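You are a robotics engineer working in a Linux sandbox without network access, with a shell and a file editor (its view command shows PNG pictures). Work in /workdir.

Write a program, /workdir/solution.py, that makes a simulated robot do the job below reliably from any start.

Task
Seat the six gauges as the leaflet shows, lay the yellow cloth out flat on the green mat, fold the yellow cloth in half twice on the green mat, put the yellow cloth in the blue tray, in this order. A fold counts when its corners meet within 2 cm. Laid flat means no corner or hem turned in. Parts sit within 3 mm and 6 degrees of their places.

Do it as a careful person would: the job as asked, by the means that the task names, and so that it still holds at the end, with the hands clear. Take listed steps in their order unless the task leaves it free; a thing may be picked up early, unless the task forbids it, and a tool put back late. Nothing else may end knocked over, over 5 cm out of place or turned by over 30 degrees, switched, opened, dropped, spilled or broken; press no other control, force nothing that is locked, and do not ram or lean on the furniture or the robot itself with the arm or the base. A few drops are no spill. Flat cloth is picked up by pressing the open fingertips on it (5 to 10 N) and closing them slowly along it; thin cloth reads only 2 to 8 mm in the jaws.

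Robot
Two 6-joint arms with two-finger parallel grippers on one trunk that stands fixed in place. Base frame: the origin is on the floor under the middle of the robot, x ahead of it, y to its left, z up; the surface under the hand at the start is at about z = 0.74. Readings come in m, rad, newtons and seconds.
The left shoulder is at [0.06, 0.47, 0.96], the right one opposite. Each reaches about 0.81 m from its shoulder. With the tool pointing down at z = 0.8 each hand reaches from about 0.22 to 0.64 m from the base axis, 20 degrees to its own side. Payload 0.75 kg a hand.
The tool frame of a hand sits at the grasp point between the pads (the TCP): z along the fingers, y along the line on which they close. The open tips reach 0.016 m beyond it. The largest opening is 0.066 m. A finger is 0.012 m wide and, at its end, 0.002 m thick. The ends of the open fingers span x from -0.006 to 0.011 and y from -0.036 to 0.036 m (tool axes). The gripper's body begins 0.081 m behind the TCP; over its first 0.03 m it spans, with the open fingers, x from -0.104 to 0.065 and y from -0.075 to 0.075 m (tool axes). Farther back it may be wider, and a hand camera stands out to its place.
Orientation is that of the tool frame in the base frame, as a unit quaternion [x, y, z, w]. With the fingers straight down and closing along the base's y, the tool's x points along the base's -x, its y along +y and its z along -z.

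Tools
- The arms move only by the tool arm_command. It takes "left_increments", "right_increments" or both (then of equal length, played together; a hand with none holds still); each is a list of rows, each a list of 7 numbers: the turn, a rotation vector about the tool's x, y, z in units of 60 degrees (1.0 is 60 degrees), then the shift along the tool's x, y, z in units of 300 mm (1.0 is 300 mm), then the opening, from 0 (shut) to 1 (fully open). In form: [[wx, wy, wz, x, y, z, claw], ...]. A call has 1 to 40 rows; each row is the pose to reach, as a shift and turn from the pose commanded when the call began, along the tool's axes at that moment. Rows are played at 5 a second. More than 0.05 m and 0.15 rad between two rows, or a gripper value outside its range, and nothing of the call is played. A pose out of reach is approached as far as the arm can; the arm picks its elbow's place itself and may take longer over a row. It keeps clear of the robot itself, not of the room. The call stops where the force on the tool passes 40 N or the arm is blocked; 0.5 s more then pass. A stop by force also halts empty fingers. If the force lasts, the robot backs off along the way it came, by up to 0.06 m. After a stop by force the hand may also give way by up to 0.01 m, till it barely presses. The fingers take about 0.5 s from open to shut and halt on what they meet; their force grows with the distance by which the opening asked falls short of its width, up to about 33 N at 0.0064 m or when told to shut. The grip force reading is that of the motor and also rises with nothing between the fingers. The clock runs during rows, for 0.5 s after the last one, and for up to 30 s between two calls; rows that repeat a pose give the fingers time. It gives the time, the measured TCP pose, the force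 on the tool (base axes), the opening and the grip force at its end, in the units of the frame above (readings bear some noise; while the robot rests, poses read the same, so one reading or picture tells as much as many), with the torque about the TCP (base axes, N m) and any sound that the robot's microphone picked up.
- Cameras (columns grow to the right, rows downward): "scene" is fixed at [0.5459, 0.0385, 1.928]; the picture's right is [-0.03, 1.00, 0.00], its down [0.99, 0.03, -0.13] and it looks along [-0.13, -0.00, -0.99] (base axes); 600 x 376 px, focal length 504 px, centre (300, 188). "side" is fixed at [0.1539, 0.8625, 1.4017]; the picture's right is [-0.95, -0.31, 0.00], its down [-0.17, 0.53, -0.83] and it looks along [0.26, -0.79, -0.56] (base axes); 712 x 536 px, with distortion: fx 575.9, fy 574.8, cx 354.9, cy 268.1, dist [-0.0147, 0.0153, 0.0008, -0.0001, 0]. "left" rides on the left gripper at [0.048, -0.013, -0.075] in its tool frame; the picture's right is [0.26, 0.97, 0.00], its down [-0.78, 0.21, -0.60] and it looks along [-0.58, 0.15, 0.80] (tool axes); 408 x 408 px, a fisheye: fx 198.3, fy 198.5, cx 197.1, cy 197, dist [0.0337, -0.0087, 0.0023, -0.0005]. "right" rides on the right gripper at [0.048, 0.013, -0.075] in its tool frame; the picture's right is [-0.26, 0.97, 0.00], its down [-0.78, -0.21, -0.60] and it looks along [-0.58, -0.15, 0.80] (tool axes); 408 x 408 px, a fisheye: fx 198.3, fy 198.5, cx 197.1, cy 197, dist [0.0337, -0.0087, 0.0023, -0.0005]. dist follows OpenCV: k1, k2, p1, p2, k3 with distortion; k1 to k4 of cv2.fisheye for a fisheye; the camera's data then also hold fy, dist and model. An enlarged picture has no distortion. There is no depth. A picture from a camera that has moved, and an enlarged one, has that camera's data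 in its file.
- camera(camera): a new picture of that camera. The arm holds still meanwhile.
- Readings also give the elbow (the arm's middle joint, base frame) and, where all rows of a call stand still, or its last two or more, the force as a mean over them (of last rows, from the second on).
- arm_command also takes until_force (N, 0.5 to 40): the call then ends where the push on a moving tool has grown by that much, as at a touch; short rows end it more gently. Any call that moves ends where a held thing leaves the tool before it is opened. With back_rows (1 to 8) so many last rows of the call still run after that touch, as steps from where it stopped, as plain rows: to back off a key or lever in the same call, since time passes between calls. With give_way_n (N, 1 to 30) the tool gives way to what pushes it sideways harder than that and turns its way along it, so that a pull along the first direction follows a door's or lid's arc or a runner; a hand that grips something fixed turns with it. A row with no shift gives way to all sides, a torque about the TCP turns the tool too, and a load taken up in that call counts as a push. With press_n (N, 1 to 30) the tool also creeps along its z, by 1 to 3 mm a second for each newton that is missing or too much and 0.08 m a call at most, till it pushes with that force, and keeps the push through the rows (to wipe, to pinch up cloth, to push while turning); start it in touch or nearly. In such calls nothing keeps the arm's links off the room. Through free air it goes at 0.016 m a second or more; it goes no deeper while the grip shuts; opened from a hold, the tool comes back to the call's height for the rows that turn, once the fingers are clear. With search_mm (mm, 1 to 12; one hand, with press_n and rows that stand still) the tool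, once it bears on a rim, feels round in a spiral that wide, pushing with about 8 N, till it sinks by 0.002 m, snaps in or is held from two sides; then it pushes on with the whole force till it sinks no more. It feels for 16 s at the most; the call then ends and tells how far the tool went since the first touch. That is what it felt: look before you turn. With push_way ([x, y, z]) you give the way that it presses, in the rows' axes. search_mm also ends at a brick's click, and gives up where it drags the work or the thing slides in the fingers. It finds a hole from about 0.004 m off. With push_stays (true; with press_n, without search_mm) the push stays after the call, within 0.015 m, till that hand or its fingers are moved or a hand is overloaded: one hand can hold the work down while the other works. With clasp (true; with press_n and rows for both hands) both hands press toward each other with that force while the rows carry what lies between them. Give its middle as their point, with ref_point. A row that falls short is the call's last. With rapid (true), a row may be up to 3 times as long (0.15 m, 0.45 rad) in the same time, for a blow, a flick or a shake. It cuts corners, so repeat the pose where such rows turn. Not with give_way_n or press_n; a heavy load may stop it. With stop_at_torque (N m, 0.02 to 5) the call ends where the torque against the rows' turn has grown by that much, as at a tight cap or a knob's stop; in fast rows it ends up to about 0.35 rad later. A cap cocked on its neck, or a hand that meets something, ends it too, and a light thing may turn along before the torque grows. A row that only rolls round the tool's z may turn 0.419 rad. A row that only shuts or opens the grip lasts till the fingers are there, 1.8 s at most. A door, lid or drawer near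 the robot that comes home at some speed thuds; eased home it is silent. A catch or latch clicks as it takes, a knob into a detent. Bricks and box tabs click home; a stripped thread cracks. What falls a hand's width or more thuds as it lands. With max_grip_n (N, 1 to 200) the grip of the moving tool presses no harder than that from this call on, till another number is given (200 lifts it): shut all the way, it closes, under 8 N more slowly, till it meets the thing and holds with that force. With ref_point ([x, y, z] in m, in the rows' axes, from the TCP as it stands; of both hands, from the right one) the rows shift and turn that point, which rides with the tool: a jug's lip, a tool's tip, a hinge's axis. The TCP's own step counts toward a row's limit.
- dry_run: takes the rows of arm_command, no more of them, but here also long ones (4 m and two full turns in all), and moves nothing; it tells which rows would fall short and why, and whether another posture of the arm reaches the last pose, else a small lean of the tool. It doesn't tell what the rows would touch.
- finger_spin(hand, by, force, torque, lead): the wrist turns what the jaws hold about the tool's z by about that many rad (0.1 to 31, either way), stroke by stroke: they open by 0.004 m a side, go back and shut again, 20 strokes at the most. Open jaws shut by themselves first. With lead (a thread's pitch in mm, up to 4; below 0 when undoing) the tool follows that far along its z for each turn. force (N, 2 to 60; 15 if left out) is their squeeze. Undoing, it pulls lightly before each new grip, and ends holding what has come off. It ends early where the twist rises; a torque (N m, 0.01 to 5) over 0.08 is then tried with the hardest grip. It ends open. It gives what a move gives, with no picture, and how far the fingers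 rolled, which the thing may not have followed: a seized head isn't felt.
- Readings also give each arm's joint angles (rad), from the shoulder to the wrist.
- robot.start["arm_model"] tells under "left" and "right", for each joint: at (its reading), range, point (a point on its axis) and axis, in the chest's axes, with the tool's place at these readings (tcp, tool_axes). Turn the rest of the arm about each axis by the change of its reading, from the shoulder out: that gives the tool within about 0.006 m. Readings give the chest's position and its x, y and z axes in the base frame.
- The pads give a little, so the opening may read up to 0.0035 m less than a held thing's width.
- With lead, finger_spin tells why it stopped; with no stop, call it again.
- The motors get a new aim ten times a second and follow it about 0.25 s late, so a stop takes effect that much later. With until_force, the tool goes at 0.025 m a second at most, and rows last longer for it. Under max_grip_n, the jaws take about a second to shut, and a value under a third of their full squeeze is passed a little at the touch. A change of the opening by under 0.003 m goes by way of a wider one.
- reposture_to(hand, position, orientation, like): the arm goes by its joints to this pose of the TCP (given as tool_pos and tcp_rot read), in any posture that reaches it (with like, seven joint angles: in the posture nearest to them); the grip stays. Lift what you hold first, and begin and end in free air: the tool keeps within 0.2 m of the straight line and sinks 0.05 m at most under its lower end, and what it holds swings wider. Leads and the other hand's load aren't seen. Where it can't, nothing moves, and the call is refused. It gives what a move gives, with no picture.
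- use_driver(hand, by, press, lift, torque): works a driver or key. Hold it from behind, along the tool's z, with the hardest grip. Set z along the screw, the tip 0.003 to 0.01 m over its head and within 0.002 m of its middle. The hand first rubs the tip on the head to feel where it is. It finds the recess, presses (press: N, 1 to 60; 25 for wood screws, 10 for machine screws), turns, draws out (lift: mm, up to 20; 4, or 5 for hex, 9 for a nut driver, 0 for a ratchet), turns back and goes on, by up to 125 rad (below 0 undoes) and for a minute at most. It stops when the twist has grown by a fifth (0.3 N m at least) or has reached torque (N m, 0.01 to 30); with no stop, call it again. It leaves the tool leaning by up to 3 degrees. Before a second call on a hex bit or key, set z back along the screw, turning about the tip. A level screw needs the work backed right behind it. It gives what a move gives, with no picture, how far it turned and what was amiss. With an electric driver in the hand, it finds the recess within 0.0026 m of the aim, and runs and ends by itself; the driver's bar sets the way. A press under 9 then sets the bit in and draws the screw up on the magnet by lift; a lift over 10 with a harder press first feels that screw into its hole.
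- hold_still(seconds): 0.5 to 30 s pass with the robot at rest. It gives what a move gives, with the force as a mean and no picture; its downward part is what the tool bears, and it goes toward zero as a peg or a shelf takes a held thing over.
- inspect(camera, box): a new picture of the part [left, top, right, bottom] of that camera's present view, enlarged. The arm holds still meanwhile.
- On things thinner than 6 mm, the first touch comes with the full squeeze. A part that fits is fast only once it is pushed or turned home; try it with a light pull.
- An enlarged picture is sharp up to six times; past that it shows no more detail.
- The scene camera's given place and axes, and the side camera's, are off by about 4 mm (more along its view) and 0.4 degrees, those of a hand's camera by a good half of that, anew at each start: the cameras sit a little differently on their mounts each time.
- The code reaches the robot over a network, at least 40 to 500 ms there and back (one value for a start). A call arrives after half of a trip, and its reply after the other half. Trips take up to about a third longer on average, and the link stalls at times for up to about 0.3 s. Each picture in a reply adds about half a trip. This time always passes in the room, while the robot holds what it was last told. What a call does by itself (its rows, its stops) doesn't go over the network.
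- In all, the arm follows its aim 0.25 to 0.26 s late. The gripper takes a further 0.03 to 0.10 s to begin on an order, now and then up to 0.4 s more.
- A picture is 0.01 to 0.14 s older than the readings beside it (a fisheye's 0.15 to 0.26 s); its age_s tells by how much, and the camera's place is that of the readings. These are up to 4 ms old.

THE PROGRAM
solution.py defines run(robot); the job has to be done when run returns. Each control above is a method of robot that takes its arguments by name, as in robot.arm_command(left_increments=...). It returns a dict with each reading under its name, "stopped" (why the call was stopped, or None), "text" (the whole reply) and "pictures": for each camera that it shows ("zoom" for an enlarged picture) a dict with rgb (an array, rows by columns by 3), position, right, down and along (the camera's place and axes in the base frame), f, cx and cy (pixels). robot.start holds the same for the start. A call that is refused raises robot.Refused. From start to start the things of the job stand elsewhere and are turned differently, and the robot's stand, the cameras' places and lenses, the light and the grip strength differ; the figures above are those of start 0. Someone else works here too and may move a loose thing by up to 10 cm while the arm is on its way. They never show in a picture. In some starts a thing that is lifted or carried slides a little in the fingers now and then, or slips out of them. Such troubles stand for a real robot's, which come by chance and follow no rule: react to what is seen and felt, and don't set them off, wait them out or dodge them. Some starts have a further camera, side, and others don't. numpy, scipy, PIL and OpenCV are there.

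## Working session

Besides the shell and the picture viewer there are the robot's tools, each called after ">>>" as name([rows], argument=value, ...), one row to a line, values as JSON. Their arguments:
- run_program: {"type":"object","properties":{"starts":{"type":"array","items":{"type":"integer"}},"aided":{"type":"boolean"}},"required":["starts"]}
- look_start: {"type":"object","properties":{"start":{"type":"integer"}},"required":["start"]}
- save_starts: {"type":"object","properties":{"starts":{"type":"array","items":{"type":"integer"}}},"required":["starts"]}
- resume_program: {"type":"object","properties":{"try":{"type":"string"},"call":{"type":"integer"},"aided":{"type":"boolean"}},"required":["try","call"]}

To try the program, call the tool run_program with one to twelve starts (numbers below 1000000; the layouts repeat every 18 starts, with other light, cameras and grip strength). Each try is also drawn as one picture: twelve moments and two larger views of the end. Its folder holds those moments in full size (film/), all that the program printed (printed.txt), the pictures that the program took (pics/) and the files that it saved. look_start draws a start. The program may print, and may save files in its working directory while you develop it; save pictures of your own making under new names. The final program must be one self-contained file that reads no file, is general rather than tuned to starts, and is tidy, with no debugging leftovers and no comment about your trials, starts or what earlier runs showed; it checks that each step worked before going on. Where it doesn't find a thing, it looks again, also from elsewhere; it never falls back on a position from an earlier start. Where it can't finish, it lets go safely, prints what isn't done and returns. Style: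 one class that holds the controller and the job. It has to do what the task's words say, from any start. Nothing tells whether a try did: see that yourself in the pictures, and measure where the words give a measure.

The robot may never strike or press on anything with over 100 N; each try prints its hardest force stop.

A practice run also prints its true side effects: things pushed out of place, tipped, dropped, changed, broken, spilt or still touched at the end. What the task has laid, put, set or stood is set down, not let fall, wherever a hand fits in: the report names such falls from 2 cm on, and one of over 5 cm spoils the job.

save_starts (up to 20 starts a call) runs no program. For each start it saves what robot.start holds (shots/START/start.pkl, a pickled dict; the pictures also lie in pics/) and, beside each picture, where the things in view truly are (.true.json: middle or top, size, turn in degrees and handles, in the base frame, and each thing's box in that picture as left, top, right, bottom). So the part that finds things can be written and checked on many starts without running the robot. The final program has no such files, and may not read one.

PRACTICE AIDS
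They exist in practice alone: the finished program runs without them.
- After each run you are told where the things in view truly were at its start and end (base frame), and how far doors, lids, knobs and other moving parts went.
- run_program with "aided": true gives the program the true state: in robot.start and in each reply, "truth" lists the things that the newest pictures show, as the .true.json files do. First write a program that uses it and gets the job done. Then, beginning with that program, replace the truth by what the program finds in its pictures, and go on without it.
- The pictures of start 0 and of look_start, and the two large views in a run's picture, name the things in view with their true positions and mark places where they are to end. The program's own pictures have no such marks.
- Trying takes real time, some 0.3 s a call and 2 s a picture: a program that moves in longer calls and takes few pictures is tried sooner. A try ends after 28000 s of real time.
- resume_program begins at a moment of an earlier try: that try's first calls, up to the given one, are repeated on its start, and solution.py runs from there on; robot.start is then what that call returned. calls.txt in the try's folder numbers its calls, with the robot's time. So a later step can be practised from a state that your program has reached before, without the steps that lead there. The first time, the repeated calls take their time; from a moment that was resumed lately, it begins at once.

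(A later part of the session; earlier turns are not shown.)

```bash
cd /workdir && cat src/p6_fold.py && cat exp/e59.py && cat tmp/k5.py && cat src/init.txt && cat tmp/variant.json
```

```text
#BEGIN CONSTANTS
HEM_STEP = 0.008
HEM_DEPTH = 0.006
SPRING_BACK = 0.004
STRIPE_STEP = 0.0745
STRIPE_BIAS = 0.0025
QUARTER_PLACES = {"left": (0.014, -0.005, -12), "right": (0.041, -0.11, 35)}
STRADDLE_WIDTH = 0.046
LONG_REACH = 0.576
FIRST_DRAPE = ((0.17, 0.15, 10), (0.15, 0.118, 15), (0.08, 0.088, 20), (0.035, 0.045, 25), (0, 0.013, 30))
SECOND_DRAPE = ((0.185, 0.15, 20), (0.163, 0.118, 20), (0.09, 0.088, 15), (0.04, 0.045, 15), (0, 0.015, 15))
TRAY_CURVE = ((-0.2, 0.018), (-0.165, 0.043), (0.05, 0.042), (0.09, 0.008))
#END CONSTANTS
    # ---------------------------------------------------------------- folding the cloth and putting it away

    def stripe_near(self, view, point, across, reach=0.018, span=0.025):
        """How far from a point, in the direction across, one of the cloth's red stripes runs, or None."""
        slides, runs = np.arange(-0.04, 0.0401, MAP_STEP), np.arange(-span, span, MAP_STEP)
        points = point[:2] + slides[:, None, None] * across + runs[:, None] * [-across[1], across[0]]
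        cells = np.moveaxis((points - view["origin"]) / MAP_STEP, -1, 0)
        inside = ndimage.map_coordinates(cv2.erode(view["mask"].astype(np.uint8), disc(3)), cells, order=0) > 0
        red = ndimage.map_coordinates(self.tints(view["image"])[0], cells, order=1)
        sums, counts = (red * inside).sum(1), inside.sum(1) + 1e-6
        fine, coarse = (ndimage.gaussian_filter1d(sums, sigma) / ndimage.gaussian_filter1d(counts, sigma) for sigma in (1.5, 7))
        peaks = (fine - coarse) * (np.abs(slides) < reach) * (counts > 8)
        self.log("stripe", slides[peaks.argmax()], peaks.max())  #dbg
        return slides[peaks.argmax()] if peaks.max() > 0.012 else None

    @staticmethod
    def edge_near(view, point, outward):
        """Where the cloth's outline truly runs at about this point of one of its sides."""
        outs, runs = np.arange(-0.03, 0.0301, MAP_STEP), np.arange(-0.022, 0.0221, MAP_STEP)
        points = point[:2] + outs[:, None, None] * outward + runs[:, None] * [-outward[1], outward[0]]
        inside = ndimage.map_coordinates(view["mask"].astype(np.uint8), np.moveaxis((points - view["origin"]) / MAP_STEP, -1, 0), order=0) > 0
        ends = [outs[column].max() for column in inside.T if column.any()]
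        return point[:2] + outward * (np.median(ends) if ends else 0)

    def find_stripe_bias(self, cloth):
        """Notes how far ahead and to the left of the flat cloth's middle its stripes cross."""
        corners = self.corners_of(cloth, 0)
        middle, ahead = corners.mean(0), unit(corners[2:].sum(0) - corners[:2].sum(0))
        axes = np.array([ahead, [-ahead[1], ahead[0]]])
        slides = [[self.stripe_near(cloth, middle + part * STRIPE_STEP * across, across, 0.015, 0.12) or 0 for part in (-1, 1)] for across in axes]
        self.stripe_bias = np.clip(1.5 * np.mean(slides, 1), -STRIPE_BIAS, STRIPE_BIAS)
        self.log("BIAS", np.array(slides) * 1e3, self.stripe_bias * 1e3)  #dbg

    def middle_of_side(self, cloth, first, last):
        """Where the middle stripe meets the side between two corners in anticlockwise order, and the side's outward direction."""
        along = unit(last - first)
        outward = np.array([along[1], -along[0]])
        point = self.edge_near(cloth, (first + last) / 2, outward)
        return point + along * (self.stripe_near(cloth, point - 0.025 * outward, along) or 0), outward

    def pinch_half_line(self, poses, bias, force, hem=None):
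        """Pinches the cloth with both hands, each set on its half line by the stripe that its own camera shows, less a bias.
        If the outward direction of a hem is given, the far hand is also set on the very edge of it."""
        for hand, picture in self.hover_over(poses).items():
            place, axes = poses[hand]["to"], poses[hand]["axes"]
            point, across = at(place + axes @ [TIP_CORNER, 0, TIP_LENGTH], MAT_Z + 0.003), unit(axes[:2, 1])
            view = self.glance(hand, picture, point)
            shift = across * (self.stripe_near(view, point, across, 0.012) or 0) - bias
            if hem is not None and hand == self.far_hand():
                self.log("hem depth", (self.edge_near(view, point, hem) - point[:2]) @ hem * 1e3)  #dbg
            self.log("recentre", hand, shift * 1e3)  #dbg
            poses[hand]["to"] = place + at(shift, 0)
        self.touch_down(poses)
        for hands in [HANDS] if hem is None else sorted(([hand] for hand in HANDS), key=lambda hands: self.far_hand() not in hands):
            self.gather(hands, force)
        self.check_hold(*HANDS)

    def plan_drape(self, poses, crease, curve, facing=0, righting=0):
        """Routes that lift the cloth by two pinches, so that it hangs double, turn it to a facing, and draw it in until
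        its crease is at a place. Hands that lean to one side are righted by so many degrees on the way."""
        hold = self.hold_of(poses)

        def step(middle, height, turned, most_tilt):
            def plan(leans):
                axes = {hand: turn([0, -np.radians(leans[0]), 0]) @ turn([-np.radians(leans[1] * SIDE[hand] + righting * turned), 0, 0])
                        @ turn(-UP * np.radians(hold.yaw)) @ poses[hand]["axes"] for hand in HANDS}
                path = [(middle, MAT_Z + height, hold.yaw + turned * (facing - hold.yaw))]
                return self.abreast(hold._replace(span=0.99 * hold.span, axes=axes), path, 0.028)

            return self.first_feasible(plan, itertools.product(np.arange(most_tilt, -1, -5), range(0, 15, 2)))

        start = crease + curve[0][0] * way(facing)
        steps = [step(hold.middle + part * (start - hold.middle), 0.155, turned, curve[0][2] * turned)
                 for part, turned in ((0.1, 0.08), (0.4, 0.35), (0.75, 0.7))]
        steps += [step(crease + back * way(facing), height, 1, tilt) for back, height, tilt in curve]
        return {hand: [step[hand][0] for step in steps] for hand in HANDS}

    def far_hand(self):
        """The hand on whose side the strip is laid, so that it can reach across it."""
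        return HANDS[int(self.mat[1] < 0)]

    def crease_place(self, y, play):
        """Where a crease is laid: near the mat's near edge, and as near to y as this much play on the mat allows."""
        return np.array([max(self.mat[0] - 0.172, 0.33), np.clip(y, self.mat[1] - play, self.mat[1] + play)])

    def drape(self, routes):
        self.trace_corners("pinched")  #dbg
        self.move(pace=0.02, rest=4, **{hand: route[:4] for hand, route in routes.items()})
        self.check_hold(*HANDS)
        self.trace_corners("hanging")  #dbg
        self.move(pace=0.02, **{hand: route[4:] for hand, route in routes.items()})
        self.let_go(*HANDS)

    def fold_once(self, cloth):
        """Folds the flat cloth along its half line, into a strip whose crease faces the robot."""
        corners, poses = self.corners_of(cloth, 0), {}
        across = unit(corners[0] + corners[3] - corners[1] - corners[2])
        for hand, side in zip(HANDS, ([3, 0], [1, 2])):
            point, outward = self.middle_of_side(cloth, *corners[side])
            poses[hand] = self.plan_pinch(hand, point - 0.014 * outward, heading(across) - 90, heading(-outward))[1]
        if not all(poses.values()):
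            raise Trouble("the cloth's half line is out of reach")
        routes = self.plan_drape(poses, self.crease_place(0.08 * SIDE[self.far_hand()], 0.038), FIRST_DRAPE)
        self.find_stripe_bias(cloth)
        self.pinch_half_line(poses, self.stripe_bias[0] * way(heading(across) - 90), LIGHT_GRIP)
        self.drape(routes)

    def layer_offsets(self, cloth):
        """How far the strip's upper layer falls short of the lower one at its left and right end, and how far
        to the left it lies. The stripes on the upper layer tell."""
        corners = self.corners_of(cloth, 0)
        along = unit(corners[0] - corners[1])
        outward, parts, shorts = np.array([along[1], -along[0]]), np.array([0.125, 0.375, 0.625, 0.875]), []
        for part in parts:
            crease, hem = (self.edge_near(cloth, left + part * (right - left), sign * outward)
                           for left, right, sign in ((*corners[:2], -1), (*corners[:1:-1], 1)))
            slide = self.stripe_near(cloth, hem - (STRIPE_STEP - self.stripe_bias[0] + 0.015) * outward, -outward, 0.025)
            if slide is None:
                raise Trouble("the folded cloth does not show its stripes")
            overhang = max(0, 2 * (hem - crease) @ outward - CLOTH_SIDE - 0.002) if slide < -0.011 else 0
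            shorts.append(slide + 0.015 - overhang)
        middle = corners[2:].mean(0) + 0.04 * unit(corners[:2].sum(0) - corners[2:].sum(0)) + self.stripe_bias[1] * along
        aside = self.stripe_near(cloth, middle, along, 0.025, 0.02) or 0
        self.log("OFFSETS", np.array(shorts) * 1e3, np.polyval(np.polyfit(parts, shorts, 1), [0, 1]) * 1e3, 2.6 * aside * 1e3)  #dbg
        return np.polyval(np.polyfit(parts, shorts, 1), [0, 1]), 2.6 * aside

    def slide_layer(self, cloth, shorts, aside):
        """Drags the strip's upper layer with pressing fingertips until the lower hem just stands out as a hold."""
        corners, poses, shifts = self.corners_of(cloth, 0), {}, {}
        yaw = heading(corners[0] - corners[1]) - 90
        for hand, part in zip(HANDS, (0.2, 0.8)):
            excess = np.interp(part, [0, 1], shorts) - HEM_STEP
            excess += SPRING_BACK * np.sign(excess)
            point = corners[0] + part * (corners[1] - corners[0]) + (0.1 if excess > 0 else 0.06) * way(yaw)
            poses[hand] = self.plan_pinch(hand, point, yaw + 90, yaw)[1]
            shifts[hand] = excess * way(yaw) - aside * way(yaw + 90)
        if not all(poses.values()):
            raise Trouble("the folded cloth is out of reach")
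        self.hover_over(poses)
        self.touch_down(poses, 4)
        self.press(4, **{hand: [{"by": at(shift, 0)}, {"rows": 2}] for hand, shift in shifts.items()})
        self.lift_off(*HANDS)

    def plan_edge_pinch(self, hand, point, yaw, least_pitch):
        """A pinch that closes square to a heading and leans along it, with the fingertips' lower corners at a point."""
        for aside, pitch in itertools.product((0, 4, 8), range(least_pitch, max(least_pitch + 5, 33), 2)):
            axes = tool_axes(yaw - aside * SIDE[hand], pitch)
            place = at(point, MAT_Z) - axes @ [TIP_CORNER, 0, TIP_LENGTH]
            if self.stretch(hand, place, axes)[0] < LONG_REACH:
                return {"to": place, "axes": axes, "claw": PINCH_OPENING / MAX_OPENING}
        raise Trouble("the middle of the folded cloth is out of reach")

    def plan_second_fold(self, cloth):
        """Pinches at the middles of the strip's long sides, and routes to fold it by them. The far fingertips stand on the
        lower hem and lean over the upper one, so that both rise between them."""
        corners, far = self.corners_of(cloth, 0), self.far_hand()
        (crease, inward), (hem, outward) = self.middle_of_side(cloth, *corners[:2]), self.middle_of_side(cloth, *corners[2:])
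        yaw = heading(outward - inward)
        poses = {hand: self.plan_edge_pinch(hand, hem - HEM_DEPTH * outward, yaw, 20) if hand == far else
                 self.plan_edge_pinch(hand, crease - 0.019 * inward, yaw, 44) for hand in HANDS}
        self.log("GAP", self.hand_gap([(pose["to"], pose["axes"]) for pose in poses.values()]), *[round(np.degrees(np.arccos(-pose["axes"][2, 2]))) for pose in poses.values()])  #dbg
        ahead, y, facing = QUARTER_PLACES[far]
        return poses, self.plan_drape(poses, self.crease_place(y, 0.1) + [ahead, 0], SECOND_DRAPE, facing, 10 * SIDE[far]), yaw

    def fold_again(self, cloth):
        """Folds the strip across its middle."""
        poses, routes, yaw = self.plan_second_fold(cloth)
        self.pinch_half_line(poses, self.stripe_bias[1] * way(yaw + 90), 10, way(yaw))
        self.drape(routes)

    def quarter_corners(self, cloth):
        """The twice folded cloth's tip, where its four own corners meet, and the corner after it clockwise, nearer the tray;
        each with its outward direction."""
        far = self.far_hand()
        corners = self.corners_of(cloth, QUARTER_PLACES[far][2])
        return [(corners[index], unit(corners[index] - corners[index - 2])) for index in ((3, 2) if far == "left" else (2, 1))]

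    def pat(self, hand, corner, outward):
        """Presses a corner that stands up flat with the shut fingertips."""
        point = at(corner - 0.016 * outward, MAT_Z + 0.004)
        pose = dict(self.within_reach(hand, point, tool_axes(self.bearing(hand, point)), LONG_REACH), claw=0.0)
        self.hover_over({hand: pose})
        self.touch_down({hand: pose}, 8)
        self.lift_off(hand, by=0.06)

    def plan_straddle(self, cloth, tip, outward):
        """A pinch by the right hand that takes all layers at a corner: a finger stands on the mat at each side of it."""
        for aside, pitch in itertools.product(sorted(range(-24, 25, 4), key=abs), sorted(range(-36, 37, 3), key=abs)):
            frame = np.array([-way(heading(outward) + aside), way(heading(outward) + aside + 90)])
            depths, sides = frame @ (cloth["outline"] - tip).T
            depth = next(depth for depth in depths.min() + np.arange(0.04, 0, -0.001) if np.ptp(sides[depths < depth]) < STRADDLE_WIDTH)
            point = tip + [depth - 0.002, (sides[depths < depth].min() + sides[depths < depth].max()) / 2] @ frame
            pose = self.tips_to(at(point, MAT_Z), tool_axes(heading(outward) + aside, pitch), claw=1.0)
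            if self.stretch("right", pose["to"], pose["axes"])[0] < LONG_REACH:
                self.log("STRADDLE", aside, pitch, round((depth - depths.min()) * 1e3))  #dbg
                return pose
        raise Trouble("the folded cloth's corners are out of reach")

    def put_away(self, cloth):
        """Takes all layers at a closed corner, and slides the folded cloth over the rim into the tray.
        It is kept low and flat, for if it hung, its creases would roll."""
        (corner, outward), (middle, yaw) = self.quarter_corners(cloth)[1], self.tray
        pose = self.plan_straddle(cloth, corner, outward)
        start, entry = corner - 0.02 * outward, middle + TRAY_CURVE[0][0] * way(yaw - 45)
        path = [(start + part * (entry - start), TRAY_CURVE[0][1], part) for part in (0.35, 0.7)]
        path += [(middle + far * way(yaw - 45), height, 1) for far, height in TRAY_CURVE]
        swing = UP * np.radians(wrap(yaw - 45 - heading(outward)))
        route = [self.within_reach("right", at(point, MAT_Z + height), turn(swing * turned) @ pose["axes"], LONG_REACH) for point, height, turned in path]
        self.log("LEANS", np.degrees(swing[2]), heading(pose["axes"][:, 1]) - 90, [round(np.degrees(np.arccos(-p["axes"][2, 2]))) for p in route])  #dbg
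        self.hover_over({"right": pose})
        self.touch_down({"right": pose})
        self.gather(["right"], FIRM_GRIP)
        self.trace_corners("clamped")  #dbg
        self.move(pace=0.012, right=route[:3])
        self.check_hold("right")
        self.trace_corners("dragged")  #dbg
        self.move(pace=0.012, right=route[3:])
        self.let_go("right")
def run(robot):
    import json
    v=json.load(open('/workdir/tmp/variant.json'))
    j=adopt(robot,'/workdir/runs/'+v['state']); j.pics=True
    if v['stage']<1:
        j.fold_once(j.look_at_cloth())
    if v['stage']<2:
        for k in range(3):
            c=look(j,'h',0.17); corners(j,'half'); j.log(*j.measure(c,0)[1:]); j.save_state('half%d'%k)
            s,a=j.layer_offsets(c)
            if np.abs(s-HEM_STEP).max()<0.0045 and abs(a)<0.007 or k==2: break
            j.slide_layer(c,s,a)
        j.fold_again(c)
        c=look(j,'q',0.12); corners(j,'quarter'); j.log(*j.measure(c,0)[1:])
        tip,root=j.tip_and_root(c); j.pat(j.far_hand(),tip,unit(root-tip))
    c=look(j,'p',0.12); corners(j,'patted'); j.save_state('quarter')
    j.put_away(c)
    c=look(j,'t',0.12); corners(j,'tray'); j.log(*j.measure(c,0)[1:]); j.save_state('tray')
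    for _ in range(2):
        tip=c['outline'][np.argmax(c['outline']@way(-45))]
        j.pat('right',tip,unit(c['middle']-tip))
        c=look(j,'tp',0.12); corners(j,'traypat')
import sys; sys.path.insert(0,'/workdir/tmp')
from k3 import *
def rolls(j,h,route):
    q=j.joints[h]; out=[]
    for a,b in zip(route[:1]+route,route):
        for t in np.linspace(0,1,5):
            for _ in range(2): q=j.inverse(h,a['to']+t*(b['to']-a['to']),a['axes']@turn(t*turn_of(a['axes'].T@b['axes'])),q)
        out.append(q)
    out=np.array(out); return np.round([out[:,5].min(),out[:,5].max(),abs(out[:,3]).max()],1).tolist()
for m in MATS+[(.511,-.03)]:
    j=offline('/workdir/runs/115_start55/state_half0.pkl'); set_mat(j,m); L=[]; j.log=lambda *a: a[0] in('STRADDLE','LEANS') and L.append([round(x) if np.isscalar(x) else x for x in a[1:]])
    for n in 'touch_down gather check_hold let_go trace_side trace_corners lift_off'.split(): setattr(j,n,lambda *a,**k:None)
    R=[]; j.move=lambda **k:R.extend(k['right']); j.hover_over=lambda p:R.extend(p.values())
    try:
        far=j.far_hand()
        c=rect(j.crease_place(0.08*SIDE[far],0.038)+[0.075-0.015,0],.15,.3,0)
        poses,r,yaw=j.plan_second_fold(c); L.append([[lean(p) for p in r[h]] for h in HANDS]); L.append([rolls(j,h,[poses[h]]+r[h]) for h in HANDS])
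        ahead,y,f=QUARTER_PLACES[far]
        q=rect(j.crease_place(y,0.1)+[ahead,0]+0.07*way(f)-0.01*SIDE[far]*way(f+90),.152,.155,f)
        L.append('on mat %.0f'%(1e3*(np.array([.19,.2])-np.abs(q['outline']-j.mat[:2])).min()))
        j.pat(far,*j.quarter_corners(q)[0]); R.clear()
        j.put_away(q); L.append(rolls(j,'right',R))
    except Trouble as t: L.append(str(t))
    print(m,*L)
        self.scene_pose = self.mat = self.mat_yaw = self.mat_mask = self.map = self.tiles = None
        self.stand = self.overhead = self.outlines = self.held = None
        self.places, self.seated = {}, []
        self.tray = self.around = None
        self.tried = []
        self.drawn_in = self.slipped = False
        self.most_moves = 14
        self.stripe_bias = np.zeros(2)
{"state":"126_start55/state_quarter.pkl","k":2,"phi":-45,"width":0.046,"force":5,"curve":[[-0.2,0.018],[-0.165,0.043],[0.0,0.043],[0.05,0.04],[0.088,0.008]]}
```

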